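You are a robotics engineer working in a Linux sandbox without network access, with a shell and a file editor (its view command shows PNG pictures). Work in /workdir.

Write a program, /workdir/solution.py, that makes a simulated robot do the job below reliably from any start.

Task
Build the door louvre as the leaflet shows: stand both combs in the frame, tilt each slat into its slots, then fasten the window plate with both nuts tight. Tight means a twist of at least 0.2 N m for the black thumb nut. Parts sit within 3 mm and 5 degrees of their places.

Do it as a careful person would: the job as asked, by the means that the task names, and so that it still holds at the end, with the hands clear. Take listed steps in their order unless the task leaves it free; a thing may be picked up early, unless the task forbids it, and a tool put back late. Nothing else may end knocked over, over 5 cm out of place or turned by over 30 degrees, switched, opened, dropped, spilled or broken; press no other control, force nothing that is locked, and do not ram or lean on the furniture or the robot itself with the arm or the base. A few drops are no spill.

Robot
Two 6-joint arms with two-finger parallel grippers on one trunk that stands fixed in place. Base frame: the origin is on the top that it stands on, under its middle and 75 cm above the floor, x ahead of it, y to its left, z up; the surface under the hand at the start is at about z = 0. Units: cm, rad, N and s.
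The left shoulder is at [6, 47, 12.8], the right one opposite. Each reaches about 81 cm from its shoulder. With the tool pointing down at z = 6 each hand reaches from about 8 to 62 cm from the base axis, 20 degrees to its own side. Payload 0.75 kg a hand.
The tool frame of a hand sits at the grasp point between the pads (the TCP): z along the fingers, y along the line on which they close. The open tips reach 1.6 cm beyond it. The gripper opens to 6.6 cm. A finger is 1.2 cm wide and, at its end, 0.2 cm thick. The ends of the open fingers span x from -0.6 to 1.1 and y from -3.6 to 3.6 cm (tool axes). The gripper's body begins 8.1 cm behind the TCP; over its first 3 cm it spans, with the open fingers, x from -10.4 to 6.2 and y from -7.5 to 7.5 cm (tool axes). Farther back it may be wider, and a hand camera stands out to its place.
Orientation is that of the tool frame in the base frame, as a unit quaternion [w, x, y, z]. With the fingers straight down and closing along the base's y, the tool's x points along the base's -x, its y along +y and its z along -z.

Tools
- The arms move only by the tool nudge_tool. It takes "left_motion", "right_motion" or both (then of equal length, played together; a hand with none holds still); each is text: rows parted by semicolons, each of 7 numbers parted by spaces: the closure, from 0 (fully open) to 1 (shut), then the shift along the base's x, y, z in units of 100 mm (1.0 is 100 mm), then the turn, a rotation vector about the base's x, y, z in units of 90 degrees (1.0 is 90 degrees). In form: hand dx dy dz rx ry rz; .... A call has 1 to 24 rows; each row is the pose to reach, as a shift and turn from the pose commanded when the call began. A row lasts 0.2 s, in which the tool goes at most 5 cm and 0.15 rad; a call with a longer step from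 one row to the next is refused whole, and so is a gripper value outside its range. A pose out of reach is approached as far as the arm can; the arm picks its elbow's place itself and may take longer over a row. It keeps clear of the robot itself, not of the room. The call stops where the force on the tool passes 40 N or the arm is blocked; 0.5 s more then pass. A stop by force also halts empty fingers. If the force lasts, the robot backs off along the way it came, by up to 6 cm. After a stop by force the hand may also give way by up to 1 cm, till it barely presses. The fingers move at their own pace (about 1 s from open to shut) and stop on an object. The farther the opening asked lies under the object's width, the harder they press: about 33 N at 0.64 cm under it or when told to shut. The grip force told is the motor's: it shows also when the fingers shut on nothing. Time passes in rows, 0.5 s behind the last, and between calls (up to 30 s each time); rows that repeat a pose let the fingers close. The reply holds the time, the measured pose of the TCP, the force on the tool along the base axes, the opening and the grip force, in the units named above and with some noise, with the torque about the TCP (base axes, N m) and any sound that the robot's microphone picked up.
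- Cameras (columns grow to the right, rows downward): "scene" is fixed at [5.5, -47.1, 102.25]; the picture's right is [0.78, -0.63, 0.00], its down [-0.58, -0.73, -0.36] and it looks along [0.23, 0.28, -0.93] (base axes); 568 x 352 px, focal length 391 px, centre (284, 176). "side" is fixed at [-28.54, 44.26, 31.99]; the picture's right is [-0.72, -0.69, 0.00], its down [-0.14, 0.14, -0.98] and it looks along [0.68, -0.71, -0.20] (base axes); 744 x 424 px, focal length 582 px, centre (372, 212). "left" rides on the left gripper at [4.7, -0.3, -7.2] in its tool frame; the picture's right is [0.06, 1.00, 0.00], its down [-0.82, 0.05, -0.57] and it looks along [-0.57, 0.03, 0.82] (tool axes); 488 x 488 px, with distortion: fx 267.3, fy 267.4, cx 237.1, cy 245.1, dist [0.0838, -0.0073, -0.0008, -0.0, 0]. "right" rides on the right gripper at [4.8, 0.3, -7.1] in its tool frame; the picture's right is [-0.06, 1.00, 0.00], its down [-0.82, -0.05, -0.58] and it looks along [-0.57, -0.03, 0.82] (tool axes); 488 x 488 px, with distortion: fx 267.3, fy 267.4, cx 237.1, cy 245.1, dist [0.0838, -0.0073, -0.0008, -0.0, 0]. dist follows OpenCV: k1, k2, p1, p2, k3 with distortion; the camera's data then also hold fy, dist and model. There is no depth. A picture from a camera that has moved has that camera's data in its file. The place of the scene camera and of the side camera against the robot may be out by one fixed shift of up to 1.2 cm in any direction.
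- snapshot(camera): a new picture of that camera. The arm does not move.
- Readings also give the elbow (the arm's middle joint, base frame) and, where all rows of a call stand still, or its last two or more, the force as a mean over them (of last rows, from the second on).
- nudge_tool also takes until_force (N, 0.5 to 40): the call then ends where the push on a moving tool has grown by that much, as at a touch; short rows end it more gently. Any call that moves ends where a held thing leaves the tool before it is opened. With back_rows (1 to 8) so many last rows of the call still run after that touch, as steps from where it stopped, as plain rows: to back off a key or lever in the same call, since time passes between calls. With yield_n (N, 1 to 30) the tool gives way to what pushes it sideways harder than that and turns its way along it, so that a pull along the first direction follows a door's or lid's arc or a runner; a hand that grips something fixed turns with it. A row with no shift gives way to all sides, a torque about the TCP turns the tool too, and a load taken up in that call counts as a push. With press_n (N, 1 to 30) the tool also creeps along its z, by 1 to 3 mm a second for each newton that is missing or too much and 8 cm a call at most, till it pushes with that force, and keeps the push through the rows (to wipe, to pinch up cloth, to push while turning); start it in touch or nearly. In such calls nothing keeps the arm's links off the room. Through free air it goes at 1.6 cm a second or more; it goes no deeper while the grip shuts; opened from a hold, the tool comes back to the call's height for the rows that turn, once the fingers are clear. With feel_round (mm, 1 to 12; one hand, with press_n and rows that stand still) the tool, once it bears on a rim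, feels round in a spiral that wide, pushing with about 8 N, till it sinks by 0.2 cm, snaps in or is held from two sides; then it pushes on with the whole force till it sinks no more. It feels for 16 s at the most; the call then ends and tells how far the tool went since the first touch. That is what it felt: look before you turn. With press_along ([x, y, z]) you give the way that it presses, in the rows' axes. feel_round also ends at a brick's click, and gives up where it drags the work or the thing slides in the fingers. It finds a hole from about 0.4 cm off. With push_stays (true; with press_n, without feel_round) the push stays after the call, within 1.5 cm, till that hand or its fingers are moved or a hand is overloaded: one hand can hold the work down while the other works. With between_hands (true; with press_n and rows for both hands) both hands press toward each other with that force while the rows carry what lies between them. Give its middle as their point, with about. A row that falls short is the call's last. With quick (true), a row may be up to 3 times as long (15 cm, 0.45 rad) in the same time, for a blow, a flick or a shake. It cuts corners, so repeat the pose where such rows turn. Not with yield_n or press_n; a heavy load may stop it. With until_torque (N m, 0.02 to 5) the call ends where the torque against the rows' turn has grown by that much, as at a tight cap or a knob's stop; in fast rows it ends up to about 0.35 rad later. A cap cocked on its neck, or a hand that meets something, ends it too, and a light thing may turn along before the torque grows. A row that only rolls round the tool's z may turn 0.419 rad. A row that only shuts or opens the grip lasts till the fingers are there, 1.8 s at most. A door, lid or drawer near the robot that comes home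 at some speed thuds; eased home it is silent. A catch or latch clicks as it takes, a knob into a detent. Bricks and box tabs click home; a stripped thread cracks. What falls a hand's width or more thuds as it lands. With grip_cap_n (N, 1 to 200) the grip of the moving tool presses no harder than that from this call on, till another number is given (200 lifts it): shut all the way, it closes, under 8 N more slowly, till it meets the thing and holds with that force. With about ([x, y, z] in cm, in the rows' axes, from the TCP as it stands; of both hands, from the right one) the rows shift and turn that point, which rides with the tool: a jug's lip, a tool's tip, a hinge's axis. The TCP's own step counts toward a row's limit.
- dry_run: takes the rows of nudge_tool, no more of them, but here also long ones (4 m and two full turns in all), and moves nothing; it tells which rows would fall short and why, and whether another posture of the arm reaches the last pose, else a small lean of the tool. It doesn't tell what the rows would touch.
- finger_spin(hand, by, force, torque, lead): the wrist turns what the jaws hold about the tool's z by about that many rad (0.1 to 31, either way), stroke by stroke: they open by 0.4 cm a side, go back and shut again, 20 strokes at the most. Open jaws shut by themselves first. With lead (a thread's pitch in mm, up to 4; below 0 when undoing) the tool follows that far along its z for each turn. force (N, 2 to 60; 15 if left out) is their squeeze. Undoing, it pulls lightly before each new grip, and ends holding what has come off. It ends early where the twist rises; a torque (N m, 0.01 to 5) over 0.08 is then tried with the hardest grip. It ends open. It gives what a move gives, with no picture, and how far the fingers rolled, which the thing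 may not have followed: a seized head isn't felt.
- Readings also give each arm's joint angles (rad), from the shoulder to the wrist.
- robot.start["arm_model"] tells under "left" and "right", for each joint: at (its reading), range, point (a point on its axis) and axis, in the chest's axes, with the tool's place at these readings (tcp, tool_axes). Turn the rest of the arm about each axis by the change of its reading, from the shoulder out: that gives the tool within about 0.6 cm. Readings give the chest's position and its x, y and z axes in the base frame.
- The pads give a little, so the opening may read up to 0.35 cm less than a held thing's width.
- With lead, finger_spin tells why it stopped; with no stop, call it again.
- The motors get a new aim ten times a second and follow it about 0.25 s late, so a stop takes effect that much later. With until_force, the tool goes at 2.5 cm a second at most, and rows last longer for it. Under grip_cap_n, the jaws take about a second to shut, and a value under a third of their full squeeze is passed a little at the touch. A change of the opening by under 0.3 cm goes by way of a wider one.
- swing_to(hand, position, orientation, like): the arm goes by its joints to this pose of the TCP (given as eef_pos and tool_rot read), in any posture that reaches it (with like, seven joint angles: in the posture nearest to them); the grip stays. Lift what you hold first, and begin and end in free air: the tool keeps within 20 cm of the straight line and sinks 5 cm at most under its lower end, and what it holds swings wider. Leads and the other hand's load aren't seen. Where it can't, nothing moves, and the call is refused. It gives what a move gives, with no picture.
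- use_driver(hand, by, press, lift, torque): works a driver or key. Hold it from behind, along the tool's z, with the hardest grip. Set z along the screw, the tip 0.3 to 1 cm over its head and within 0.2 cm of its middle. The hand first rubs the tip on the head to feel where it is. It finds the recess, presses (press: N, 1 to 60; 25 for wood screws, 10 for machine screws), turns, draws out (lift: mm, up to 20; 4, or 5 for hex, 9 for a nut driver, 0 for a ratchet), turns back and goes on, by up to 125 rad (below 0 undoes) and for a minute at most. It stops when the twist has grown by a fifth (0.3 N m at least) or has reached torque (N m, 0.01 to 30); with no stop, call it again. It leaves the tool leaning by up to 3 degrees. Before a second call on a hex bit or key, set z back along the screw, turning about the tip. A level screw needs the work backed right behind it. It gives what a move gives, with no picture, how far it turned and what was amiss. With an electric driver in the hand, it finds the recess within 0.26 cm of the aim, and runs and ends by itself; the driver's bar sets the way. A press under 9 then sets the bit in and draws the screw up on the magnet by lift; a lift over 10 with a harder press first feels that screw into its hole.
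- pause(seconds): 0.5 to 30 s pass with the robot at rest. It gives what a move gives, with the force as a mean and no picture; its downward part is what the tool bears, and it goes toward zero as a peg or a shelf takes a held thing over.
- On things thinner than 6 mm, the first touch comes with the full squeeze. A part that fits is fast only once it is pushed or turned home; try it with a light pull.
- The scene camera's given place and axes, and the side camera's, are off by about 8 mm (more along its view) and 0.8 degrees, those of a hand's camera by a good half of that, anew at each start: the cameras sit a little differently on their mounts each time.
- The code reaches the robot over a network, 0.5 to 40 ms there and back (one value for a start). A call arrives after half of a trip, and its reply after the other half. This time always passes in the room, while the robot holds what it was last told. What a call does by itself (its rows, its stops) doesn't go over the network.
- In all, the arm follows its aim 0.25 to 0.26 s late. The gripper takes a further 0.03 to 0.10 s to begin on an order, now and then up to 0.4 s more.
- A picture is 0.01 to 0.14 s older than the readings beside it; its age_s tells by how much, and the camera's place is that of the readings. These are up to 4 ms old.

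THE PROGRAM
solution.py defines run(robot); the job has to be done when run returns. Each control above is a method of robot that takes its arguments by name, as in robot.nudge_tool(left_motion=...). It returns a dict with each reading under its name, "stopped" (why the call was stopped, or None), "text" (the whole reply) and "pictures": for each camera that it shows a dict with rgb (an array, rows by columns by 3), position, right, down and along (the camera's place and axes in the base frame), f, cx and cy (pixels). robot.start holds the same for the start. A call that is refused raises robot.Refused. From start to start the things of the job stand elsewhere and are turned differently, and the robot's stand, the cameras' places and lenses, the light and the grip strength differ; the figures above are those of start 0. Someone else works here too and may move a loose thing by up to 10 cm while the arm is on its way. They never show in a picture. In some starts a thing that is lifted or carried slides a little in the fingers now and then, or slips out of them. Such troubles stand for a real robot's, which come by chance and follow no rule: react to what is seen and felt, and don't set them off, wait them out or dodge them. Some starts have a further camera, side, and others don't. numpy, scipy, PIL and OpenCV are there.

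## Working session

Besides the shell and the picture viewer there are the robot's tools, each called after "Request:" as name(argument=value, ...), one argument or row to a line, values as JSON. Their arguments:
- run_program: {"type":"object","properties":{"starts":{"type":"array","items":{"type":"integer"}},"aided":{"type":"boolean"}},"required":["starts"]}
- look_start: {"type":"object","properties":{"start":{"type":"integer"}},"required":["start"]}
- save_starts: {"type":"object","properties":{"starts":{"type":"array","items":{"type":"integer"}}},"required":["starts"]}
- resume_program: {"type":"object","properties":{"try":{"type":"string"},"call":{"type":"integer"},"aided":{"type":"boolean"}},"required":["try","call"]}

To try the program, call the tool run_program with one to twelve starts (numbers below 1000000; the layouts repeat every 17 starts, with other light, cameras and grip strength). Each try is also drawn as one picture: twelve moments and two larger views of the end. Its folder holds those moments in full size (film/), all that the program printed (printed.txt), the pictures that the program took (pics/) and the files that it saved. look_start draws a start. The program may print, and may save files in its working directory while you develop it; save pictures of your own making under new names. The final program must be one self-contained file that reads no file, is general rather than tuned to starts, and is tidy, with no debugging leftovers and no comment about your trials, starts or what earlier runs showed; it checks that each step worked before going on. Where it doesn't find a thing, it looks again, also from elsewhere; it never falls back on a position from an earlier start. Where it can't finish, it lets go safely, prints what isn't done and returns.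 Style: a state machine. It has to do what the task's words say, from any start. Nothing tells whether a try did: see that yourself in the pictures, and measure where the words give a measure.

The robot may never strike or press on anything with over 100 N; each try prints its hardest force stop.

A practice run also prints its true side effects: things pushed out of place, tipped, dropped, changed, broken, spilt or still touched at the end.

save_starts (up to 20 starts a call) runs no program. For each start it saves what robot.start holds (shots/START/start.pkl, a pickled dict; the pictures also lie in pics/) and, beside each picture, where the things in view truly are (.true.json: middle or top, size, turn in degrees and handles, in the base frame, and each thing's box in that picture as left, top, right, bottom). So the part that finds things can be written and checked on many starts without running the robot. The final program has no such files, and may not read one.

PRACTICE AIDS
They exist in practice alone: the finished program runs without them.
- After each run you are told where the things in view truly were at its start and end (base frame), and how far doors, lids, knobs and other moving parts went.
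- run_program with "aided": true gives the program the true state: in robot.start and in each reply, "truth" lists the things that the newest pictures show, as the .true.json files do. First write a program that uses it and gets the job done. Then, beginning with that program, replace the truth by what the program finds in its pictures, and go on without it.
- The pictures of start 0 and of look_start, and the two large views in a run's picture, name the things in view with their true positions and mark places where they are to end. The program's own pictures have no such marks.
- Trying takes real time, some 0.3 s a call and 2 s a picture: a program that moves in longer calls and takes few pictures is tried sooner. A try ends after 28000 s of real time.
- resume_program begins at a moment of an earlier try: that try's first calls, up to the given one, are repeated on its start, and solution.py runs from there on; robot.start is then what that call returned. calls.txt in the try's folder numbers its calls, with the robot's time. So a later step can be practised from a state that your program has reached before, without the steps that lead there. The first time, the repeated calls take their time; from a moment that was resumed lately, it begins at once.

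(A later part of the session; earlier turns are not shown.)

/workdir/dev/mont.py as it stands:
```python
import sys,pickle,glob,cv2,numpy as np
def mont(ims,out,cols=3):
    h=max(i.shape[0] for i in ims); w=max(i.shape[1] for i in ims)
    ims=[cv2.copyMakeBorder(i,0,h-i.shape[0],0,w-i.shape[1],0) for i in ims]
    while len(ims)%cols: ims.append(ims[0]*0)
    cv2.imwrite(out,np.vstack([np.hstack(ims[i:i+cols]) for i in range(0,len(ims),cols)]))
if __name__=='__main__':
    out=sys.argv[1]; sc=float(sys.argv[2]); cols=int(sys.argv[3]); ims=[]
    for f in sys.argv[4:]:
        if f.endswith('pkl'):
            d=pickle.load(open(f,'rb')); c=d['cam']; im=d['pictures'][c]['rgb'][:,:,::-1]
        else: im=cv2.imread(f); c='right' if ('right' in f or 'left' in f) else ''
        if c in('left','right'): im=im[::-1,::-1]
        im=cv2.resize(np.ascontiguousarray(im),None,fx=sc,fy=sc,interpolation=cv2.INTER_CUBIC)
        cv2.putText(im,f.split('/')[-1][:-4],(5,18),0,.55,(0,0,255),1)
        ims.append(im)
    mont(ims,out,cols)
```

Request:
run_program(
  starts=[78,79,80,81,82,83,84,85],
  aided=true,
)

```text
start 78: the program crashed; ended at 396 s after 192 calls; force stops 0; side effects: none; picture: runs/028_start78/film.png
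truly, at the start (base frame, cm): comb plate middle [25.0, -24.5, 2.9], turned -90.0 degrees; comb plate middle [36.2, -59.0, 2.9], turned 0.0 degrees; louvre slat middle [43.6, -6.5, 2.8], turned -90.0 degrees; louvre slat middle [29.8, -6.5, 2.8], turned -90.0 degrees; louvre slat middle [43.6, -0.3, 2.8], turned -90.0 degrees; louvre slat middle [29.8, -0.3, 2.8], turned -90.0 degrees; louvre slat middle [43.6, 5.9, 2.8], turned -90.0 degrees; louvre slat middle [29.8, 5.9, 2.8], turned -90.0 degrees; louvre slat middle [43.6, 12.1, 2.8], turned -90.0 degrees; louvre slat middle [29.8, 12.1, 2.8], turned -90.0 degrees; louvre slat middle [31.2, -24.5, 2.8], turned 0.0 degrees; small window plate middle [36.2, -47.3, 2.8], turned 0.0 degrees; black thumb nut middle [19.7, -23.7, 0.8], turned -137.0 degrees; black thumb nut middle [15.5, -14.0, 0.8], turned -94.0 degrees; green kitting board middle [36.2, -24.5, 1.4], turned -90.0 degrees; louvre frame middle [42.4, -24.5, 4.3], turned -90.0 degrees
truly, at the end (base frame, cm): comb plate middle [47.1, -24.4, 3.8], turned -90.0 degrees; comb plate middle [34.4, -22.3, 1.7], turned -76.0 degrees; louvre slat middle [43.6, -6.5, 2.8], turned -90.0 degrees; louvre slat middle [29.8, -6.5, 2.8], turned -90.0 degrees; louvre slat middle [43.6, -0.3, 2.8], turned -90.0 degrees; louvre slat middle [29.8, -0.3, 2.8], turned -90.0 degrees; louvre slat middle [43.6, 5.9, 2.8], turned -90.0 degrees; louvre slat middle [29.8, 5.9, 2.8], turned -90.0 degrees; louvre slat middle [43.6, 12.1, 2.8], turned -90.0 degrees; louvre slat middle [29.8, 12.1, 2.8], turned -90.0 degrees; louvre slat middle [31.2, -24.5, 2.8], turned 0.0 degrees; small window plate middle [36.2, -47.3, 2.8], turned 0.0 degrees; black thumb nut middle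 [19.7, -23.7, 0.8], turned -137.0 degrees; black thumb nut middle [15.5, -14.0, 0.8], turned -94.0 degrees; aluminium cover plate middle [62.0, -58.5, 0.1], turned -2.0 degrees; steel window plate middle [41.0, 53.0, 0.9], turned 0.0 degrees
he fingers did not close on the part
Setback in relay: the fingers did not close on the part
Setback in relay: the fingers did not close on the part
Setback in stand: the comb caught on the frame
Setback in show: a move was stopped
INJECT comb right pick at [ 39.3 -22.   12.9] w 0.0
Setback in show: a move was stopped
INJECT shove
Setback in pick: no hand can take the part as it lies
Setback in pick: no hand can take the part as it lies
Traceback (most recent call last):
  File "solution.py", line 2355, in run
    job,state=begin(robot); job.run(state); print('END',G['r'].n,G['r'].clock,time.time()-G['r'].t0)
                            ~~~~~~~^^^^^^^
  File "solution.py", line 1548, in run
    state = state()
  File "solution.py", line 2313, in state
    return old(s,*a)
  File "solution.py", line 1733, in search
    if self.look_round(spot):
       ~~~~~~~~~~~~~~~^^^^^^
  File "solution.py", line 1718, in look_round
    merit = self.find(self.bench.look(arm))
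  File "solution.py", line 1692, in find
    part, found = self.part, self.sightings(view)
                             ~~~~~~~~~~~~~~^^^^^^
  File "solution.py", line 2279, in <lambda>
    old=getattr(cls,name); setattr(cls,name,lambda s,*a,**k:f(old,s,*a,**k))
                                                            ~^^^^^^^^^^^^^^
  File "solution.py", line 2331, in _
    q=G.get('quiet'); G['quiet']=1; t=time.time(); r=old(s,v); G['quiet']=q; K=shift(36.2,-24.5)@inv(s.bench.board.pose)
                                                     ~~~^^^^^
  File "solution.py", line 1688, in sightings
    return SheetFinder(bench, part, self.clues, barred).find()
           ~~~~~~~~~~~~~~~~~~~~~~~~~~~~~~~~~~~~~~~~~~~~~~~~~^^
  File "solution.py", line 1433, in find
    merit, pose = self.likeliest()
                  ~~~~~~~~~~~~~~^^
  File "solution.py", line 1421, in likeliest
    support, normal_eq, pull = self.weigh(poses, count, reach, self.clues, keep < 100)
                               ~~~~~~~~~~^^^^^^^^^^^^^^^^^^^^^^^^^^^^^^^^^^^^^^^^^^^^^
  File "solution.py", line 1386, in weigh
    along = self.along[:count] @ poses[:, :3, :3].transpose(0, 2, 1)
                                 ~~~~~^^^^^^^^^^^
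IndexError: too many indices for array: array is 1-dimensional, but 3 were indexed

start 79: the program ran to its end; ended at 1418 s after 719 calls; force stops 0; side effects: none; picture: runs/028_start79/film.png
truly, at the start (base frame, cm): comb plate middle [25.0, -24.5, 2.9], turned -90.0 degrees; comb plate middle [36.2, -59.0, 2.9], turned 0.0 degrees; louvre slat middle [43.6, -6.5, 2.8], turned -90.0 degrees; louvre slat middle [29.8, -6.5, 2.8], turned -90.0 degrees; louvre slat middle [43.6, -0.3, 2.8], turned -90.0 degrees; louvre slat middle [29.8, -0.3, 2.8], turned -90.0 degrees; louvre slat middle [43.6, 5.9, 2.8], turned -90.0 degrees; louvre slat middle [29.8, 5.9, 2.8], turned -90.0 degrees; louvre slat middle [43.6, 12.1, 2.8], turned -90.0 degrees; louvre slat middle [29.8, 12.1, 2.8], turned -90.0 degrees; louvre slat middle [31.2, -24.5, 2.8], turned 0.0 degrees; small window plate middle [36.2, -47.3, 2.8], turned 0.0 degrees; black thumb nut middle [17.0, -19.9, 0.8], turned 52.0 degrees; black thumb nut middle [31.2, -34.5, 2.0], turned -90.0 degrees; louvre frame middle [42.4, -24.5, 4.3], turned -90.0 degrees; green kitting board middle [36.2, -24.5, 1.4], turned -90.0 degrees
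truly, at the end (base frame, cm): comb plate middle [47.2, -24.4, 3.8], turned -90.0 degrees; comb plate middle [37.6, -24.5, 3.8], turned -90.0 degrees; louvre slat middle [42.4, -16.2, 4.4], turned -90.0 degrees; louvre slat middle [42.5, -20.5, 4.4], turned -90.0 degrees; louvre slat middle [42.5, -22.6, 4.4], turned -90.0 degrees; louvre slat middle [42.5, -24.8, 4.4], turned 90.0 degrees; louvre slat middle [42.4, -26.9, 4.4], turned -90.0 degrees; louvre slat middle [42.5, -29.1, 4.4], turned -90.0 degrees; louvre slat middle [42.5, -31.2, 4.4], turned -90.0 degrees; louvre slat middle [42.5, -33.4, 4.5], turned 90.0 degrees; louvre slat middle [42.5, -18.3, 4.4], turned -90.0 degrees; small window plate middle [42.4, -24.4, 6.1], turned 90.0 degrees; black thumb nut middle [42.3, -12.7, 6.9], turned -44.0 degrees; black thumb nut middle [39.8, -33.4, 6.4], turned -73.0 degrees; green kitting board middle [36.2, -24.5, 1.4], turned -90.0 degrees; louvre frame middle [42.4, -24.5, 4.3], turned -90.0 degrees
INJECT comb right pick at [ 15.2 -15.7  13.9] w 0.0
Setback in relay: a move was stopped
INJECT comb right pick at [ 36.3 -59.1   9.1] w 0.0
Setback in relay: a move was stopped
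INJECT slat right pick at [ 22.2 -11.8  12.5] w 0.0
Setback in relay: a move was stopped
Setback in hand_over: a move was stopped
INJECT slat left pick at [24.3 -6.3  7.7] w 0.0
Setback in hand_over: a move was stopped
INJECT slat left pick at [24.  -7.8 10.3] w 0.0
Setback in hand_over: a move was stopped
Setback in gauge: the part does not show in the fingers
INJECT slat left pick at [23.5 -2.6  8.4] w 0.0
Setback in hand_over: a move was stopped
INJECT slat left pick at [40.2  3.6  7.9] w 0.0
Setback in hand_over: a move was stopped
INJECT slat left pick at [23.3  1.8  8. ] w 0.0
Setback in hand_over: a move was stopped
Setback in pick: the fingers did not close on the part
Setback in pick: the fingers did not close on the part
INJECT window plate right pick at [ 39.  -44.1   9.4] w 0.0
Setback in lay: a move was stopped
INJECT thumb nut right pick at [ 42.4 -36.4  10.1] w 0.0
Setback in thread: a move was stopped
Setback in check: the part is not in its seat
INJECT shove
Setback in pick: no hand can take the part as it lies
Setback in search: the thumb nut is nowhere to be seen
Setback in pick: no hand can take the part as it lies
Setback in search: the thumb nut is nowhere to be seen
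Setback in search: the thumb nut is nowhere to be seen
Not done: 1 x thumb nut
END 719 1418.4 2490.785783290863

start 80: the program ran to its end; ended at 925 s after 496 calls; force stops 0; side effects: none; picture: runs/028_start80/film.png
truly, at the start (base frame, cm): comb plate middle [25.0, -29.5, 2.9], turned -90.0 degrees; comb plate middle [36.2, -64.0, 2.9], turned 0.0 degrees; louvre slat middle [43.6, -11.5, 2.8], turned -90.0 degrees; louvre slat middle [29.8, -11.5, 2.8], turned -90.0 degrees; louvre slat middle [43.6, -5.3, 2.8], turned -90.0 degrees; louvre slat middle [29.8, -5.3, 2.8], turned -90.0 degrees; louvre slat middle [43.6, 0.9, 2.8], turned -90.0 degrees; louvre slat middle [29.8, 0.9, 2.8], turned -90.0 degrees; louvre slat middle [43.6, 7.1, 2.8], turned -90.0 degrees; louvre slat middle [29.8, 7.1, 2.8], turned -90.0 degrees; louvre slat middle [31.2, -29.5, 2.8], turned 0.0 degrees; small window plate middle [36.2, -52.3, 2.8], turned 0.0 degrees; black thumb nut middle [53.1, 4.1, 0.8], turned 7.0 degrees; black thumb nut middle [17.4, -34.9, 0.8], turned -103.0 degrees; louvre frame middle [42.4, -29.5, 4.3], turned -90.0 degrees; green kitting board middle [36.2, -29.5, 1.4], turned -90.0 degrees
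truly, at the end (base frame, cm): comb plate middle [47.2, -29.5, 3.8], turned -90.0 degrees; comb plate middle [37.7, -29.5, 3.8], turned -90.0 degrees; louvre slat middle [42.4, -21.3, 4.4], turned -90.0 degrees; louvre slat middle [42.5, -25.6, 4.4], turned -90.0 degrees; louvre slat middle [42.5, -27.7, 4.4], turned 90.0 degrees; louvre slat middle [42.5, -29.9, 4.4], turned -90.0 degrees; louvre slat middle [42.5, -34.2, 4.4], turned -90.0 degrees; louvre slat middle [42.4, -32.0, 4.4], turned 90.0 degrees; louvre slat middle [43.5, 4.3, 1.3], turned -92.0 degrees; louvre slat middle [29.8, 7.1, 2.8], turned -90.0 degrees; louvre slat middle [42.4, -23.4, 4.4], turned -90.0 degrees; small window plate middle [36.2, -52.3, 2.8], turned 0.0 degrees; black thumb nut middle [53.1, 4.1, 0.8], turned 7.0 degrees; black thumb nut middle [16.6, -36.1, 0.8], turned -147.0 degrees; green kitting board middle [36.2, -29.5, 1.4], turned -90.0 degrees; louvre frame middle [42.4, -29.5, 4.3], turned -90.0 degrees
truly, parts that move: lifting magnet switch turns from 0 (shut) to 90 (open) degrees: 0 at the start, 0 to 0 on the way, 0 at the end
INJECT comb right pick at [ 22.4 -23.    9. ] w 0.0
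Setback in relay: a move was stopped
Setback in pick: no hand can take the part as it lies
Setback in stand: the comb caught on the frame
INJECT slat right pick at [23.7 -2.9 14. ] w 0.0
Setback in relay: a move was stopped
INJECT slat right pick at [17.7 -5.3 10.8] w 0.0
Setback in relay: a move was stopped
INJECT slat right pick at [32.3  0.2  7.9] w 0.0
Setback in relay: a move was stopped
INJECT slat left pick at [34.4  3.5  8.2] w 0.0
Setback in hand_over: a move was stopped
INJECT slat right pick at [23.6 -0.2 11.3] w 0.0
Setback in relay: a move was stopped
INJECT slat left pick at [38.   8.8  7.7] w 0.0
Setback in hand_over: a move was stopped
Setback in pick: the fingers did not close on the part
Setback in pick: the fingers did not close on the part
Setback in pick: no hand can take the part as it lies
Setback in pick: the fingers did not close on the part
Setback in pick: the fingers did not close on the part
Setback in pick: no hand can take the part as it lies
Setback in pick: no hand can take the part as it lies
Setback in pick: no hand can take the part as it lies
Setback in pick: no hand can take the part as it lies
Not done: 2 x slat, 1 x window plate, 2 x thumb nut
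END 496 924.5 1598.1453740596771

start 81: the program ran to its end; ended at 1485 s after 705 calls; force stops 1, the hardest at 44 N; side effects: none; picture: runs/028_start81/film.png
truly, at the start (base frame, cm): comb plate middle [25.0, -24.5, 2.9], turned -90.0 degrees; comb plate middle [36.2, -59.0, 2.9], turned 0.0 degrees; louvre slat middle [43.6, -6.5, 2.8], turned -90.0 degrees; louvre slat middle [29.8, -6.5, 2.8], turned -90.0 degrees; louvre slat middle [43.6, -0.3, 2.8], turned -90.0 degrees; louvre slat middle [29.8, -0.3, 2.8], turned -90.0 degrees; louvre slat middle [43.6, 5.9, 2.8], turned -90.0 degrees; louvre slat middle [29.8, 5.9, 2.8], turned -90.0 degrees; louvre slat middle [43.6, 12.1, 2.8], turned -90.0 degrees; louvre slat middle [29.8, 12.1, 2.8], turned -90.0 degrees; louvre slat middle [31.2, -24.5, 2.8], turned 0.0 degrees; small window plate middle [36.2, -47.3, 2.8], turned 0.0 degrees; black thumb nut middle [20.7, -4.4, 1.2], turned -68.0 degrees; black thumb nut middle [20.6, -9.7, 1.0], turned 57.0 degrees; louvre frame middle [42.4, -24.5, 4.3], turned -90.0 degrees; green kitting board middle [36.2, -24.5, 1.4], turned -90.0 degrees
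truly, at the end (base frame, cm): comb plate middle [47.1, -24.5, 3.8], turned -90.0 degrees; comb plate middle [37.6, -24.5, 3.8], turned -90.0 degrees; louvre slat middle [42.4, -16.2, 4.4], turned -90.0 degrees; louvre slat middle [42.4, -20.5, 4.4], turned -90.0 degrees; louvre slat middle [42.4, -22.7, 4.4], turned -90.0 degrees; louvre slat middle [42.5, -24.8, 4.4], turned -90.0 degrees; louvre slat middle [42.4, -27.0, 4.4], turned 90.0 degrees; louvre slat middle [42.5, -29.1, 4.4], turned -90.0 degrees; louvre slat middle [42.4, -31.3, 4.4], turned 90.0 degrees; louvre slat middle [42.4, -33.4, 4.4], turned 90.0 degrees; louvre slat middle [42.3, -18.4, 4.4], turned 90.0 degrees; small window plate middle [42.4, -24.6, 6.1], turned 90.0 degrees; black thumb nut middle [45.8, -8.8, 2.5], turned -177.0 degrees; black thumb nut middle [42.3, -12.7, 6.9], turned 11.0 degrees; green kitting board middle [36.2, -24.5, 1.4], turned -90.0 degrees; louvre frame middle [42.3, -24.5, 4.3], turned -90.0 degrees
INJECT comb right pick at [ 21.3 -23.5   9.4] w 0.0
Setback in relay: a move was stopped
Setback in relay: the part does not show in the fingers
INJECT comb right pick at [ 36.3 -59.2   9. ] w 0.0
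Setback in relay: a move was stopped
INJECT slat left pick at [21.2 -4.5  8.8] w 0.0
Setback in hand_over: a move was stopped
INJECT slat left pick at [24.  -9.5 11.8] w 0.0
Setback in hand_over: a move was stopped
Setback in hand_over: a move was stopped
Setback in hand_over: a move was stopped
INJECT slat left pick at [27.2  4.2  8.2] w 0.0
Setback in hand_over: a move was stopped
INJECT shove
Setback in pick: no hand can take the part as it lies
Setback in pick: no hand can take the part as it lies
Setback in hand_over: a move was stopped
INJECT window plate right pick at [ 39.1 -43.8   9.6] w 0.0
Setback in lay: a move was stopped
INJECT thumb nut right pick at [25.1 -8.9  7.8] w 0.0
Setback in thread: a move was stopped
INJECT thumb nut right pick at [ 23.8 -10.4   6.2] w 0.0
Setback in set_down: a move was stopped
Setback in pick: the part is not where it was
Setback in pick: the part is not where it was
Setback in search: the thumb nut is nowhere to be seen
Setback in pick: the part is not where it was
Setback in pick: the part is not where it was
Setback in search: the thumb nut is nowhere to be seen
Setback in pick: the part is not where it was
Not done: 1 x thumb nut
END 705 1484.6 2628.872585296631

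start 82: the program ran to its end; ended at 998 s after 575 calls; force stops 0; side effects: none; picture: runs/028_start82/film.png
truly, at the start (base frame, cm): comb plate middle [25.0, -24.5, 2.9], turned -90.0 degrees; comb plate middle [36.2, -59.0, 2.9], turned 0.0 degrees; louvre slat middle [43.6, -6.5, 2.8], turned -90.0 degrees; louvre slat middle [29.8, -6.5, 2.8], turned -90.0 degrees; louvre slat middle [43.6, -0.3, 2.8], turned -90.0 degrees; louvre slat middle [29.8, -0.3, 2.8], turned -90.0 degrees; louvre slat middle [43.6, 5.9, 2.8], turned -90.0 degrees; louvre slat middle [29.8, 5.9, 2.8], turned -90.0 degrees; louvre slat middle [43.6, 12.1, 2.8], turned -90.0 degrees; louvre slat middle [29.8, 12.1, 2.8], turned -90.0 degrees; louvre slat middle [31.2, -24.5, 2.8], turned 0.0 degrees; small window plate middle [36.2, -47.3, 2.8], turned 0.0 degrees; black thumb nut middle [19.2, -0.1, 0.8], turned 60.0 degrees; black thumb nut middle [16.8, -22.7, 0.8], turned 10.0 degrees; louvre frame middle [42.4, -24.5, 4.3], turned -90.0 degrees; green kitting board middle [36.2, -24.5, 1.4], turned -90.0 degrees
truly, at the end (base frame, cm): comb plate middle [47.1, -24.5, 3.8], turned -90.0 degrees; comb plate middle [37.6, -24.5, 3.8], turned -90.0 degrees; louvre slat middle [42.4, -16.3, 4.4], turned -90.0 degrees; louvre slat middle [42.4, -20.6, 4.4], turned -90.0 degrees; louvre slat middle [42.4, -22.7, 4.4], turned -90.0 degrees; louvre slat middle [42.4, -24.9, 4.4], turned 90.0 degrees; louvre slat middle [42.4, -27.0, 4.4], turned -90.0 degrees; louvre slat middle [42.4, -29.2, 4.4], turned 90.0 degrees; louvre slat middle [42.4, -31.3, 4.4], turned 90.0 degrees; louvre slat middle [42.5, -33.5, 4.4], turned 90.0 degrees; louvre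 slat middle [42.4, -18.4, 4.4], turned 90.0 degrees; small window plate middle [42.4, -24.5, 6.1], turned 90.0 degrees; black thumb nut middle [42.3, -36.3, 6.9], turned 23.0 degrees; black thumb nut middle [42.3, -12.7, 6.9], turned -91.0 degrees; green kitting board middle [36.2, -24.5, 1.4], turned -90.0 degrees; louvre frame middle [42.3, -24.5, 4.3], turned -90.0 degrees
INJECT comb right pick at [ 36.2 -56.8   8.8] w 0.0
Setback in relay: a move was stopped
INJECT slat right pick at [24.1 -6.9 15.7] w 0.0
Setback in relay: a move was stopped
Setback in hand_over: a move was stopped
INJECT slat left pick at [29.7 -0.2  8.8] w 0.0
Setback in hand_over: a move was stopped
INJECT slat left pick at [ 24.4 -11.8  14. ] w 0.0
Setback in hand_over: a move was stopped
INJECT slat left pick at [31.7  2.3  8. ] w 0.0
Setback in hand_over: a move was stopped
INJECT window plate right pick at [ 42.1 -36.5  10.7] w 0.0
Setback in lay: a move was stopped
Setback in lay: the plate did not go over the studs
The louvre is built and both nuts are tight.
END 575 997.5 1909.1033222675323

start 83: the program ran to its end; ended at 1010 s after 570 calls; force stops 0; side effects: none; picture: runs/028_start83/film.png
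truly, at the start (base frame, cm): comb plate middle [25.0, -24.5, 2.9], turned -90.0 degrees; comb plate middle [36.2, -59.0, 2.9], turned 0.0 degrees; louvre slat middle [43.6, -6.5, 2.8], turned -90.0 degrees; louvre slat middle [29.8, -6.5, 2.8], turned -90.0 degrees; louvre slat middle [43.6, -0.3, 2.8], turned -90.0 degrees; louvre slat middle [29.8, -0.3, 2.8], turned -90.0 degrees; louvre slat middle [43.6, 5.9, 2.8], turned -90.0 degrees; louvre slat middle [29.8, 5.9, 2.8], turned -90.0 degrees; louvre slat middle [43.6, 12.1, 2.8], turned -90.0 degrees; louvre slat middle [29.8, 12.1, 2.8], turned -90.0 degrees; louvre slat middle [31.2, -24.5, 2.8], turned 0.0 degrees; small window plate middle [36.2, -47.3, 2.8], turned 0.0 degrees; black thumb nut middle [19.5, -15.5, 0.8], turned 130.0 degrees; black thumb nut middle [16.4, -24.3, 0.8], turned -32.0 degrees; louvre frame middle [42.4, -24.5, 4.3], turned -90.0 degrees; green kitting board middle [36.2, -24.5, 1.4], turned -90.0 degrees
truly, at the end (base frame, cm): comb plate middle [47.1, -24.6, 3.8], turned -90.0 degrees; comb plate middle [37.5, -24.6, 3.8], turned -90.0 degrees; louvre slat middle [42.4, -16.3, 4.4], turned -90.0 degrees; louvre slat middle [42.4, -20.6, 4.4], turned 90.0 degrees; louvre slat middle [42.3, -22.8, 4.4], turned -90.0 degrees; louvre slat middle [42.4, -24.9, 4.4], turned 90.0 degrees; louvre slat middle [42.4, -27.1, 4.4], turned -90.0 degrees; louvre slat middle [42.4, -29.2, 4.4], turned 90.0 degrees; louvre slat middle [42.4, -31.4, 4.4], turned -90.0 degrees; louvre slat middle [42.4, -33.5, 4.4], turned 90.0 degrees; louvre slat middle [42.3, -18.5, 4.4], turned -90.0 degrees; small window plate middle [42.4, -24.5, 6.1], turned 90.0 degrees; black thumb nut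 middle [42.3, -12.7, 6.9], turned 117.0 degrees; black thumb nut middle [42.3, -36.3, 6.9], turned -55.0 degrees; green kitting board middle [36.2, -24.5, 1.4], turned -90.0 degrees; louvre frame middle [42.3, -24.5, 4.3], turned -90.0 degrees
INJECT comb right pick at [ 15.6 -20.1  11.7] w 0.0
Setback in relay: a move was stopped
INJECT comb right pick at [ 36.4 -52.7   8.8] w 0.0
Setback in relay: a move was stopped
INJECT slat left pick at [16.4 -8.8  9.1] w 0.0
Setback in hand_over: a move was stopped
INJECT slat left pick at [ 17.2 -10.1  14. ] w 0.0
Setback in hand_over: a move was stopped
INJECT slat left pick at [38.6  8.1  7.6] w 0.0
Setback in hand_over: a move was stopped
INJECT thumb nut right pick at [ 28.7 -12.2   8.9] w 0.0
Setback in thread: a move was stopped
Setback in thread: a move was stopped
The louvre is built and both nuts are tight.
END 570 1010.3 1936.4193086624146

start 84: the program ran to its end; ended at 1305 s after 547 calls; force stops 1, the hardest at 46 N; side effects: none; picture: runs/028_start84/film.png
truly, at the start (base frame, cm): comb plate middle [25.0, -24.5, 2.9], turned -90.0 degrees; comb plate middle [36.2, -59.0, 2.9], turned 0.0 degrees; louvre slat middle [43.6, -6.5, 2.8], turned -90.0 degrees; louvre slat middle [29.8, -6.5, 2.8], turned -90.0 degrees; louvre slat middle [43.6, -0.3, 2.8], turned -90.0 degrees; louvre slat middle [29.8, -0.3, 2.8], turned -90.0 degrees; louvre slat middle [43.6, 5.9, 2.8], turned -90.0 degrees; louvre slat middle [29.8, 5.9, 2.8], turned -90.0 degrees; louvre slat middle [43.6, 12.1, 2.8], turned -90.0 degrees; louvre slat middle [29.8, 12.1, 2.8], turned -90.0 degrees; louvre slat middle [31.2, -24.5, 2.8], turned 0.0 degrees; small window plate middle [36.2, -47.3,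 2.8], turned 0.0 degrees; black thumb nut middle [17.9, -17.6, 0.8], turned 91.0 degrees; black thumb nut middle [19.1, -24.2, 0.8], turned 50.0 degrees; louvre frame middle [42.4, -24.5, 4.3], turned -90.0 degrees; green kitting board middle [36.2, -24.5, 1.4], turned -90.0 degrees
truly, at the end (base frame, cm): comb plate middle [47.2, -24.5, 3.8], turned -90.0 degrees; comb plate middle [37.7, -24.5, 3.8], turned -90.0 degrees; louvre slat middle [42.4, -16.3, 4.4], turned -90.0 degrees; louvre slat middle [42.4, -20.6, 4.4], turned -90.0 degrees; louvre slat middle [42.4, -22.7, 4.4], turned -90.0 degrees; louvre slat middle [42.4, -18.4, 4.4], turned -90.0 degrees; louvre slat middle [43.6, 5.9, 2.8], turned -90.0 degrees; louvre slat middle [29.8, 6.1, 2.8], turned -88.0 degrees; louvre slat middle [43.6, 12.1, 2.8], turned -90.0 degrees; louvre slat middle [29.8, 12.1, 2.8], turned -90.0 degrees; louvre slat middle [28.0, -23.6, 1.3], turned 180.0 degrees; small window plate middle [36.2, -47.3, 2.8], turned 0.0 degrees; black thumb nut middle [17.7, -17.6, 0.8], turned 91.0 degrees; black thumb nut middle [19.1, -24.2, 0.8], turned 50.0 degrees; green kitting board middle [36.2, -24.5, 1.4], turned -90.0 degrees; louvre frame middle [42.4, -24.5, 4.3], turned -90.0 degrees
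truly, parts that move: lifting magnet switch turns from 0 (shut) to 90 (open) degrees: 0 at the start, 0 to 0 on the way, 0 at the end
INJECT comb right pick at [ 16.5 -20.6  11.3] w 0.0
Setback in relay: a move was stopped
INJECT comb right pick at [ 29.4 -17.8  13.4] w 0.0
Setback in relay: a move was stopped
INJECT slat right pick at [25.2 -5.6 11.9] w 0.0
Setback in relay: a move was stopped
INJECT shove
Setback in pick: no hand can take the part as it lies
INJECT slat right pick at [ 25.2 -22.    6.7] w 0.0
Setback in relay: a move was stopped
Setback in pick: the fingers did not close on the part
Setback in pick: the fingers did not close on the part
Setback in pick: no hand can take the part as it lies
Setback in pick: no hand can take the part as it lies
Setback in pick: no hand can take the part as it lies
Setback in pick: no hand can take the part as it lies
INJECT slat right pick at [24.9 -8.5  7.7] w 0.0
Setback in relay: a move was stopped
Setback in slot: the slat caught on the combs
Setback in pick: the part is not where it was
Setback in pick: no hand can take the part as it lies
Setback in pick: no hand can take the part as it lies
Setback in pick: the part is not where it was
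Setback in pick: no hand can take the part as it lies
Setback in pick: the fingers did not close on the part
Setback in pick: no hand can take the part as it lies
Setback in pick: no hand can take the part as it lies
Setback in pick: no hand can take the part as it lies
Setback in pick: no hand can take the part as it lies
Not done: 5 x slat, 1 x window plate, 2 x thumb nut
END 547 1304.7 2225.7155776023865

start 85: the program ran to its end; ended at 1094 s after 624 calls; force stops 0; side effects: none; picture: runs/028_start85/film.png
truly, at the start (base frame, cm): comb plate middle [25.0, -24.5, 2.9], turned -90.0 degrees; comb plate middle [36.2, -59.0, 2.9], turned 0.0 degrees; louvre slat middle [43.6, -6.5, 2.8], turned -90.0 degrees; louvre slat middle [29.8, -6.5, 2.8], turned -90.0 degrees; louvre slat middle [43.6, -0.3, 2.8], turned -90.0 degrees; louvre slat middle [29.8, -0.3, 2.8], turned -90.0 degrees; louvre slat middle [43.6, 5.9, 2.8], turned -90.0 degrees; louvre slat middle [29.8, 5.9, 2.8], turned -90.0 degrees; louvre slat middle [43.6, 12.1, 2.8], turned -90.0 degrees; louvre slat middle [29.8, 12.1, 2.8], turned -90.0 degrees; louvre slat middle [31.2, -24.5, 2.8], turned 0.0 degrees; small window plate middle [36.2, -47.3, 2.8], turned 0.0 degrees; black thumb nut middle [17.2, -10.4, 0.8], turned 161.0 degrees; black thumb nut middle [18.9, -15.1, 0.8], turned -77.0 degrees; louvre frame middle [42.4, -24.5, 4.3], turned -90.0 degrees; green kitting board middle [36.2, -24.5, 1.4], turned -90.0 degrees
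truly, at the end (base frame, cm): comb plate middle [47.1, -24.6, 3.8], turned -90.0 degrees; comb plate middle [37.5, -24.6, 3.8], turned -90.0 degrees; louvre slat middle [42.3, -16.3, 4.4], turned -90.0 degrees; louvre slat middle [42.2, -20.6, 4.4], turned -90.0 degrees; louvre slat middle [42.3, -22.8, 4.4], turned -90.0 degrees; louvre slat middle [42.2, -24.9, 4.4], turned 90.0 degrees; louvre slat middle [42.4, -27.1, 4.4], turned -90.0 degrees; louvre slat middle [42.4, -29.2, 4.4], turned 90.0 degrees; louvre slat middle [42.3, -31.4, 4.4], turned -90.0 degrees; louvre slat middle [42.3, -33.5, 4.4], turned -90.0 degrees; louvre slat middle [42.2, -18.5, 4.4], turned 90.0 degrees; small window plate middle [42.3, -24.5, 6.1], turned 90.0 degrees; black thumb nut middle [42.3, -36.3, 6.9], turned 141.0 degrees; black thumb nut middle [42.3, -12.7, 6.9], turned -100.0 degrees; green kitting board middle [36.2, -24.5, 1.4], turned -90.0 degrees; louvre frame middle [42.3, -24.5, 4.3], turned -90.0 degrees
INJECT comb right pick at [ 33.3 -28.3  11.7] w 0.0
Setback in relay: a move was stopped
INJECT slat right pick at [25.1 -5.7 15.3] w 0.0
Setback in relay: a move was stopped
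INJECT slat left pick at [27.2 -6.1  8.6] w 0.0
Setback in hand_over: a move was stopped
Setback in slot: the slat caught on the combs
INJECT slat left pick at [40.4 -1.1  8.7] w 0.0
Setback in hand_over: a move was stopped
INJECT slat left pick at [ 22.8 -11.6  14.5] w 0.0
Setback in hand_over: a move was stopped
INJECT slat right hand_over at [ 27.9 -11.3  13.5] w 0.0
Setback in slot: a move was stopped
INJECT window plate right pick at [ 40.7 -40.2  10.2] w 0.0
Setback in lay: a move was stopped
INJECT thumb nut right pick at [ 42.  -34.5  10.3] w 0.0
Setback in thread: a move was stopped
Setback in check: the part is not in its seat
Setback in pick: the part is not where it was
The louvre is built and both nuts are tight.
END 624 1094.1 2065.647343158722
```

```bash
cd /workdir; grep "== [srhp]\|find\|grasp\|Setb\|push\|INJ\|grip" runs/028_start78/log.txt | grep -v "== recover" | cut -c1-165 | sed -n '18,140p'
```

```text
  32  62.6 push  r [-0.03 -0.19  0.07 -0.11  0.08 -0.41] F [ 0.4 -0.1  1. ] w 5.71
           grasp   right 4.4 [ 24.3 -24.    2.9] y92 p0 r0 tip [ 24.28 -24.05   1.85] z [ 0. -0. -1.]
  33  64.1 grip  r [-0.04 -0.05 -0.12 -0.25  0.07 -0.  ] F [-1.2  0.2  6.9] w 4.3
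== relay call 34 t 65 real 131 steps left 14
  40  76.8 grip  l [-0.06 -0.22  0.04 -0.09  0.07 -0.26] F [-1.7  3.2  0.7] w 0.0
Setback in relay: the fingers did not close on the part
  41  77.7 grip  l [-0.01 -0.03 -0.1   0.16  0.02 -0.01] F [-1.1  2.5  1.4] w 0.59
  42  79.0 push  l [-0.23 -0.05 -0.18 -0.01  0.32 -0.24] F [ 2.  -2.6 -1.6] w 0.59
== relay call 42 t 79 real 162 steps left 14
  49  87.7 grip  l [ 0.14 -0.25  0.76 -0.72 -0.19 -0.04] F [ 1.2  0.4 -0.5] w 0.0
Setback in relay: the fingers did not close on the part
  50  88.9 grip  l [-0.08 -0.04 -0.08  0.14 -0.18 -0.17] F [-0.4  2.1  0.7] w 0.59
  51  90.2 push  l [-0.17 -0.23 -0.18 -0.24  0.23 -0.21] F [ 3.1 -3.9 -1.8] w 0.59
== relay call 51 t 90 real 191 steps left 14
  57  97.3 grip  l [-0.03 -0.22  0.56 -0.98  0.35 -0.06] F [ 0.9 -1.7  3.2] w 4.3
  58  98.2 grip  r [ 0.03 -0.03  0.27  0.23 -0.13 -0.22] F [ 0.6  0.6 -2.9] w 5.98
== hand_over call 59 t 100 real 209 steps left 14
  64 109.3 grip  r [ 0.06 -0.   -0.08 -0.05 -0.23 -0.  ] F [ 0.  -0.3  2.4] w 0.24
  65 110.2 grip  l [ 0.04 -0.01  0.18 -0.39  0.15  0.11] F [ 3.  -3.4 -1.5] w 5.98
== stand call 67 t 112 real 230 steps left 14
  73 123.6 push  r [-0.01  0.01 -0.17  0.22  0.36 -0.1 ] F [2.7 0.6 0.3] w 0.24
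== slide_home call 74 t 124 real 255 steps left 14
  75 125.9 push  r [-0.01 -0.02  0.24  0.15 -0.15  0.  ] F [0.3 0.1 1.3] w 0.24
  76 126.8 grip  r [ 0.05 -0.04 -0.17 -0.24 -0.09  0.07] F [ 0.3 -0.5  0.8] w 0.88
  77 128.3 push  r [ 0.02 -0.03 -0.12 -0.13  0.17  0.  ] F [ 0.9  0.2 -1.8] w 0.88
== pick call 79 t 132 real 267 steps left 13
  82 137.0 push  r [ 0.08 -0.38  0.06 -0.33  0.01  0.45] F [0.4 1.1 1.2] w 5.71
           grasp   right 4.4 [ 36.2 -59.    2.8] y0 p0 r0 tip [ 36.23 -58.99   1.83] z [-0.  0. -1.]
  83 138.6 grip  r [-0.16 -0.05 -0.18 -0.12  0.11 -0.12] F [-0.4  0.5  1.6] w 4.3
== relay call 84 t 140 real 278 steps left 13
  91 150.9 grip  l [ 0.55 -0.15  0.66 -0.6  -0.19  0.5 ] F [0.3 1.8 0.6] w 0.0
Setback in relay: the fingers did not close on the part
  92 151.8 grip  l [-0.14 -0.06 -0.09  0.15 -0.08 -0.08] F [-0.4  2.   1.1] w 0.59
  93 153.2 push  l [-0.02 -0.19 -0.17 -0.09  0.1  -0.04] F [ 1.7 -2.2 -2. ] w 0.59
== relay call 93 t 153 real 299 steps left 13
 100 161.7 grip  l [ 0.08 -0.25  0.66 -0.85  0.06 -0.24] F [-1.9  2.8  3.6] w 4.27
 101 162.6 grip  r [ 0.04  0.01  0.19  0.39  0.2  -0.16] F [-0.6 -0.5 -0.2] w 5.98
== hand_over call 102 t 164 real 316 steps left 13
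 109 174.4 grip  r [-0.01  0.   -0.03 -0.   -0.   -0.  ] F [0.3 1.5 1.7] w 0.24
 110 175.3 grip  l [-0.11 -0.03  0.03 -0.07 -0.25 -0.25] F [ 0.9 -2.4 -1.8] w 5.98
== stand call 112 t 177 real 335 steps left 13
 117 188.0 push  r [ 0.06  0.21  0.81  0.48 -0.6   0.25] F [-1.7  0.  14.3] w 0.24
 119 189.8 push  r [-0.05  0.04 -0.08 -0.09  0.31  0.07] F [-0.1 -0.1 -0.4] w 0.24
Setback in stand: the comb caught on the frame
== show call 119 t 190 real 361 steps left 13
Setback in show: a move was stopped
 121 195.7 grip  r [-0.2   0.2   0.01 -0.06 -0.1   0.25] F [2.7 2.3 0.6] w 0.59
 122 197.0 push  r [-0.12  0.22  1.03  0.85 -1.21  0.23] F [ 0.3 -0.5 -1.8] w 0.59
== search call 122 t 197 real 371 steps left 13
           find    1 7s [] TRUE 
           find    1 3s ['0.15 [ 41.5 -28.5   6.8] y101 p13 r74'] TRUE comb plate [40.2, -24.5, 6.3] y-76.0 t88
           find    2 7s ['0.33 [ 40.8 -26.6   6.7] y103 p10 r79'] TRUE comb plate [40.2, -24.5, 6.3] y-76.0 t88
           find    3 6s ['0.47 [ 40.3 -24.5   6.3] y103 p9 r79'] TRUE comb plate [40.2, -24.5, 6.3] y-76.0 t88
           find    4 7s ['0.71 [ 40.8 -26.6   6.6] y103 p10 r79'] TRUE comb plate [40.2, -24.5, 6.3] y-76.0 t88
== pick call 134 t 229 real 435 steps left 13
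           find    5 7s ['0.73 [ 40.8 -26.6   6.6] y103 p10 r79'] TRUE comb plate [40.2, -24.5, 6.3] y-76.0 t88
 137 247.3 push  r [ 0.14  0.06  0.08  0.12 -0.11  0.2 ] F [0.2 0.3 1.3] w 1.65
           grasp   right 0.3 [ 40.8 -26.6   6.6] y103 p10 r79 tip [ 40.82 -26.38   7.81] z [-0.   -0.18 -0.98]
 138 248.2 grip  r [ 0.01 -0.04 -0.04 -0.17 -0.02  0.09] F [-0.3  0.9  2.6] w 0.24
== show call 139 t 250 real 461 steps left 13
 141 253.3 grip  r [ 0.05  0.05  0.02  0.14 -0.21  0.17] F [ 1.4  1.1 -0.5] w 1.44
 142 254.2 grip  r [ 0.06  0.07  0.02  0.2  -0.12  0.01] F [1.  1.1 0. ] w 0.0
INJECT comb right pick at [ 39.3 -22.   12.9] w 0.0
Setback in show: a move was stopped
 143 255.1 grip  r [-0.05  0.06  0.02  0.12  0.21  0.15] F [ 1.2  0.8 -1.4] w 0.59
 144 256.4 push  r [-0.08  0.37  1.61  1.44 -2.01  0.65] F [-2.3 -2.8 -1.4] w 0.59
== search call 144 t 256 real 470 steps left 13
           find    1 5s ['0.31 [ 36.7 -23.8   1.8] y115 p0 r0'] TRUE comb plate [36.7, -23.8, 1.8] y-65.0 t180
           find    2 9s ['0.68 [ 36.7 -23.8   1.8] y115 p0 r0'] TRUE comb plate [36.7, -23.8, 1.8] y-65.0 t180
== pick call 150 t 267 real 494 steps left 13
INJECT shove
Setback in pick: no hand can take the part as it lies
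== shove call 150 t 267 real 494 steps left 13
 152 278.4 grip  r [ 0.15  0.01 -0.07 -0.34 -0.47 -0.13] F [-3.  -2.  -0.1] w 0.0
 153 283.2 push  r [ 0.5  -0.22  0.1   0.19 -0.73 -0.31] F [3.9 0.7 0.2] w 0.0
 154 284.5 push  r [ 0.07  0.19 -0.04  0.04  0.02 -0.16] F [-0.4  0.3 -1.5] w 0.0
== search call 154 t 284 real 509 steps left 13
           find    1 4s ['0.17 [ 34.6 -23.    1.8] y105 p0 r4'] TRUE comb plate [34.6, -22.9, 1.7] y-75.0 t176
           find    2 8s ['0.33 [ 34.6 -23.    1.8] y105 p1 r4'] TRUE comb plate [34.6, -22.9, 1.7] y-75.0 t176
           find    3 9s ['0.55 [ 34.6 -23.    1.8] y105 p1 r4'] TRUE comb plate [34.6, -22.9, 1.7] y-75.0 t176
== pick call 160 t 302 real 546 steps left 13
Setback in pick: no hand can take the part as it lies
== shove call 160 t 302 real 546 steps left 13
 162 312.6 grip  r [ 0.05  0.09 -0.01  0.23  0.12  0.01] F [-2.6 -1.7 -0.2] w 0.0
 163 317.2 push  r [-0.01 -0.01  0.17 -0.42 -0.19  0.26] F [2.5 0.9 0.3] w 0.0
 164 318.6 push  r [-0.24  0.28  0.14  0.16  0.02  0.08] F [ 1.1  0.2 -2.1] w 0.0
== search call 164 t 319 real 560 steps left 13
           find    1 4s [] TRUE 
           find    1 5s [] TRUE 
           find    1 4s [] TRUE 
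           find    1 1s [] TRUE 
           find    1 8s [] TRUE 
           find    1 2s [] TRUE 
           find    1 4s [] TRUE 
           find    1 5s [] TRUE 
           find    1 2s [] TRUE 
           find    1 3s [] TRUE 
           find    1 5s [] TRUE 
           find    1 5s [] TRUE 
           find    1 7s [] TRUE 
```

```bash
cd /workdir; sed -n '/== relay call 84/,/== hand_over call 102/p' runs/028_start78/log.txt | cut -c1-150; cd dev; cat > dm.py <<'EOF'
# dm.py run n n n ... -> montage of the debug pictures nearest after those calls
import cv2,glob,sys
from mont import mont
ims=[]
for a in sys.argv[1:]:
    if '_' in a: run=a; continue
    fs=sorted(glob.glob('/workdir/runs/%s/d*.jpg'%run)); f=min(fs,key=lambda f:abs(int(f[-7:-4])-int(a)-.1))
    ims.append(cv2.resize(cv2.imread(f),(480,480),interpolation=cv2.INTER_AREA))
mont(ims,'/workdir/v/a.png',4)
EOF
python3 dm.py 028_start78 87 96 134 150 156 160 166 168
```

```text
== relay call 84 t 140 real 278 steps left 13
  85 144.3 move  r [-0.1  -0.02 -0.32 -0.51 -0.44  0.28] F [0.5 0.7 1.4] w 4.3
  85 144.3 move  l [-0.09  0.07 -0.17 -0.06  0.13 -0.18] F [0.6 0.4 1.5] w 6.19
  86       look  r 0.83 448 [-0.   -0.01  0.07 -0.3  -0.12  0.33]
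  87       look  l 0.11 101 [-0.1  -0.05  0.04  0.25 -0.25 -0.03]
           meas    0.90 253 [-0.01  0.   -0.08  1.37 -0.19  0.44]
           meas    0.05 9 [ 0.02 -0.01 -0.08  0.02  0.17  0.01]
           meas    0.17 31 [0.79 0.03 0.16 0.14 2.8  0.3 ]
           meas    0.59 171 [-0.38 -0.03 -0.35 -0.61 -2.33 -0.06]
  88 147.2 move  l [ 0.14  0.16  0.16 -0.19  0.19  0.33] F [-3.3  6.6  1.4] w 6.19
  89 148.3 move  l [ 0.    0.07 -0.27  0.18 -0.13  0.17] F [-2.9  6.5 -0.4] w 6.16
  90 149.4 move  l [ 0.05 -0.02 -0.31  0.1   0.03  0.17] F [-2.9  5.7  0.8] w 6.16
  91 150.9 grip  l [ 0.55 -0.15  0.66 -0.6  -0.19  0.5 ] F [0.3 1.8 0.6] w 0.0
Setback in relay: the fingers did not close on the part
== recover call 91 t 151 real 297 steps left 13
  92 151.8 grip  l [-0.14 -0.06 -0.09  0.15 -0.08 -0.08] F [-0.4  2.   1.1] w 0.59
  93 153.2 push  l [-0.02 -0.19 -0.17 -0.09  0.1  -0.04] F [ 1.7 -2.2 -2. ] w 0.59
== carry_on call 93 t 153 real 299 steps left 13
== relay call 93 t 153 real 299 steps left 13
  94 154.8 move  r [ 0.01 -0.05  0.03 -0.02 -0.39  0.24] F [-1.6 -1.   0.1] w 4.27
  94 154.8 move  l [-0.02 -0.13  0.01 -0.09  0.18 -0.09] F [ 2.5 -2.4 -2.4] w 6.23
  95       look  r 0.78 391 [-0.03 -0.01  0.07  0.17 -0.11 -0.04]
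  96       look  l 0.10 91 [ 0.01  0.05 -0.06 -0.1  -0.09  0.05]
           meas    0.89 245 [ -0.     0.01   0.06   0.68 -11.29   0.11]
           meas    0.09 17 [ 0.01 -0.03 -0.06 -0.04  0.11 -0.3 ]
           meas    0.23 37 [ -0.78  -0.01   0.08   0.26 -10.35  -1.16]
           meas    0.60 163 [ 0.35  0.06 -0.07  0.24 -1.81  1.57]
  97 157.8 move  l [ 0.05 -0.14  0.43 -0.26  0.07  0.3 ] F [-1.8  2.9  0.3] w 6.23
  98 159.0 move  l [-0.23  0.05  0.13  0.13 -0.07 -0.22] F [-2.9  3.4  0.4] w 6.23
  99 160.1 move  l [-0.18  0.09  0.08  0.02 -0.08  0.31] F [-2.   3.3  1.6] w 6.23
 100 161.7 grip  l [ 0.08 -0.25  0.66 -0.85  0.06 -0.24] F [-1.9  2.8  3.6] w 4.27
 101 162.6 grip  r [ 0.04  0.01  0.19  0.39  0.2  -0.16] F [-0.6 -0.5 -0.2] w 5.98
 102 164.1 move  r [-0.08 -0.14  0.04  0.18 -0.13 -0.15] F [ 2.4  0.9 -1.4] w 6.58
== hand_over call 102 t 164 real 316 steps left 13
```

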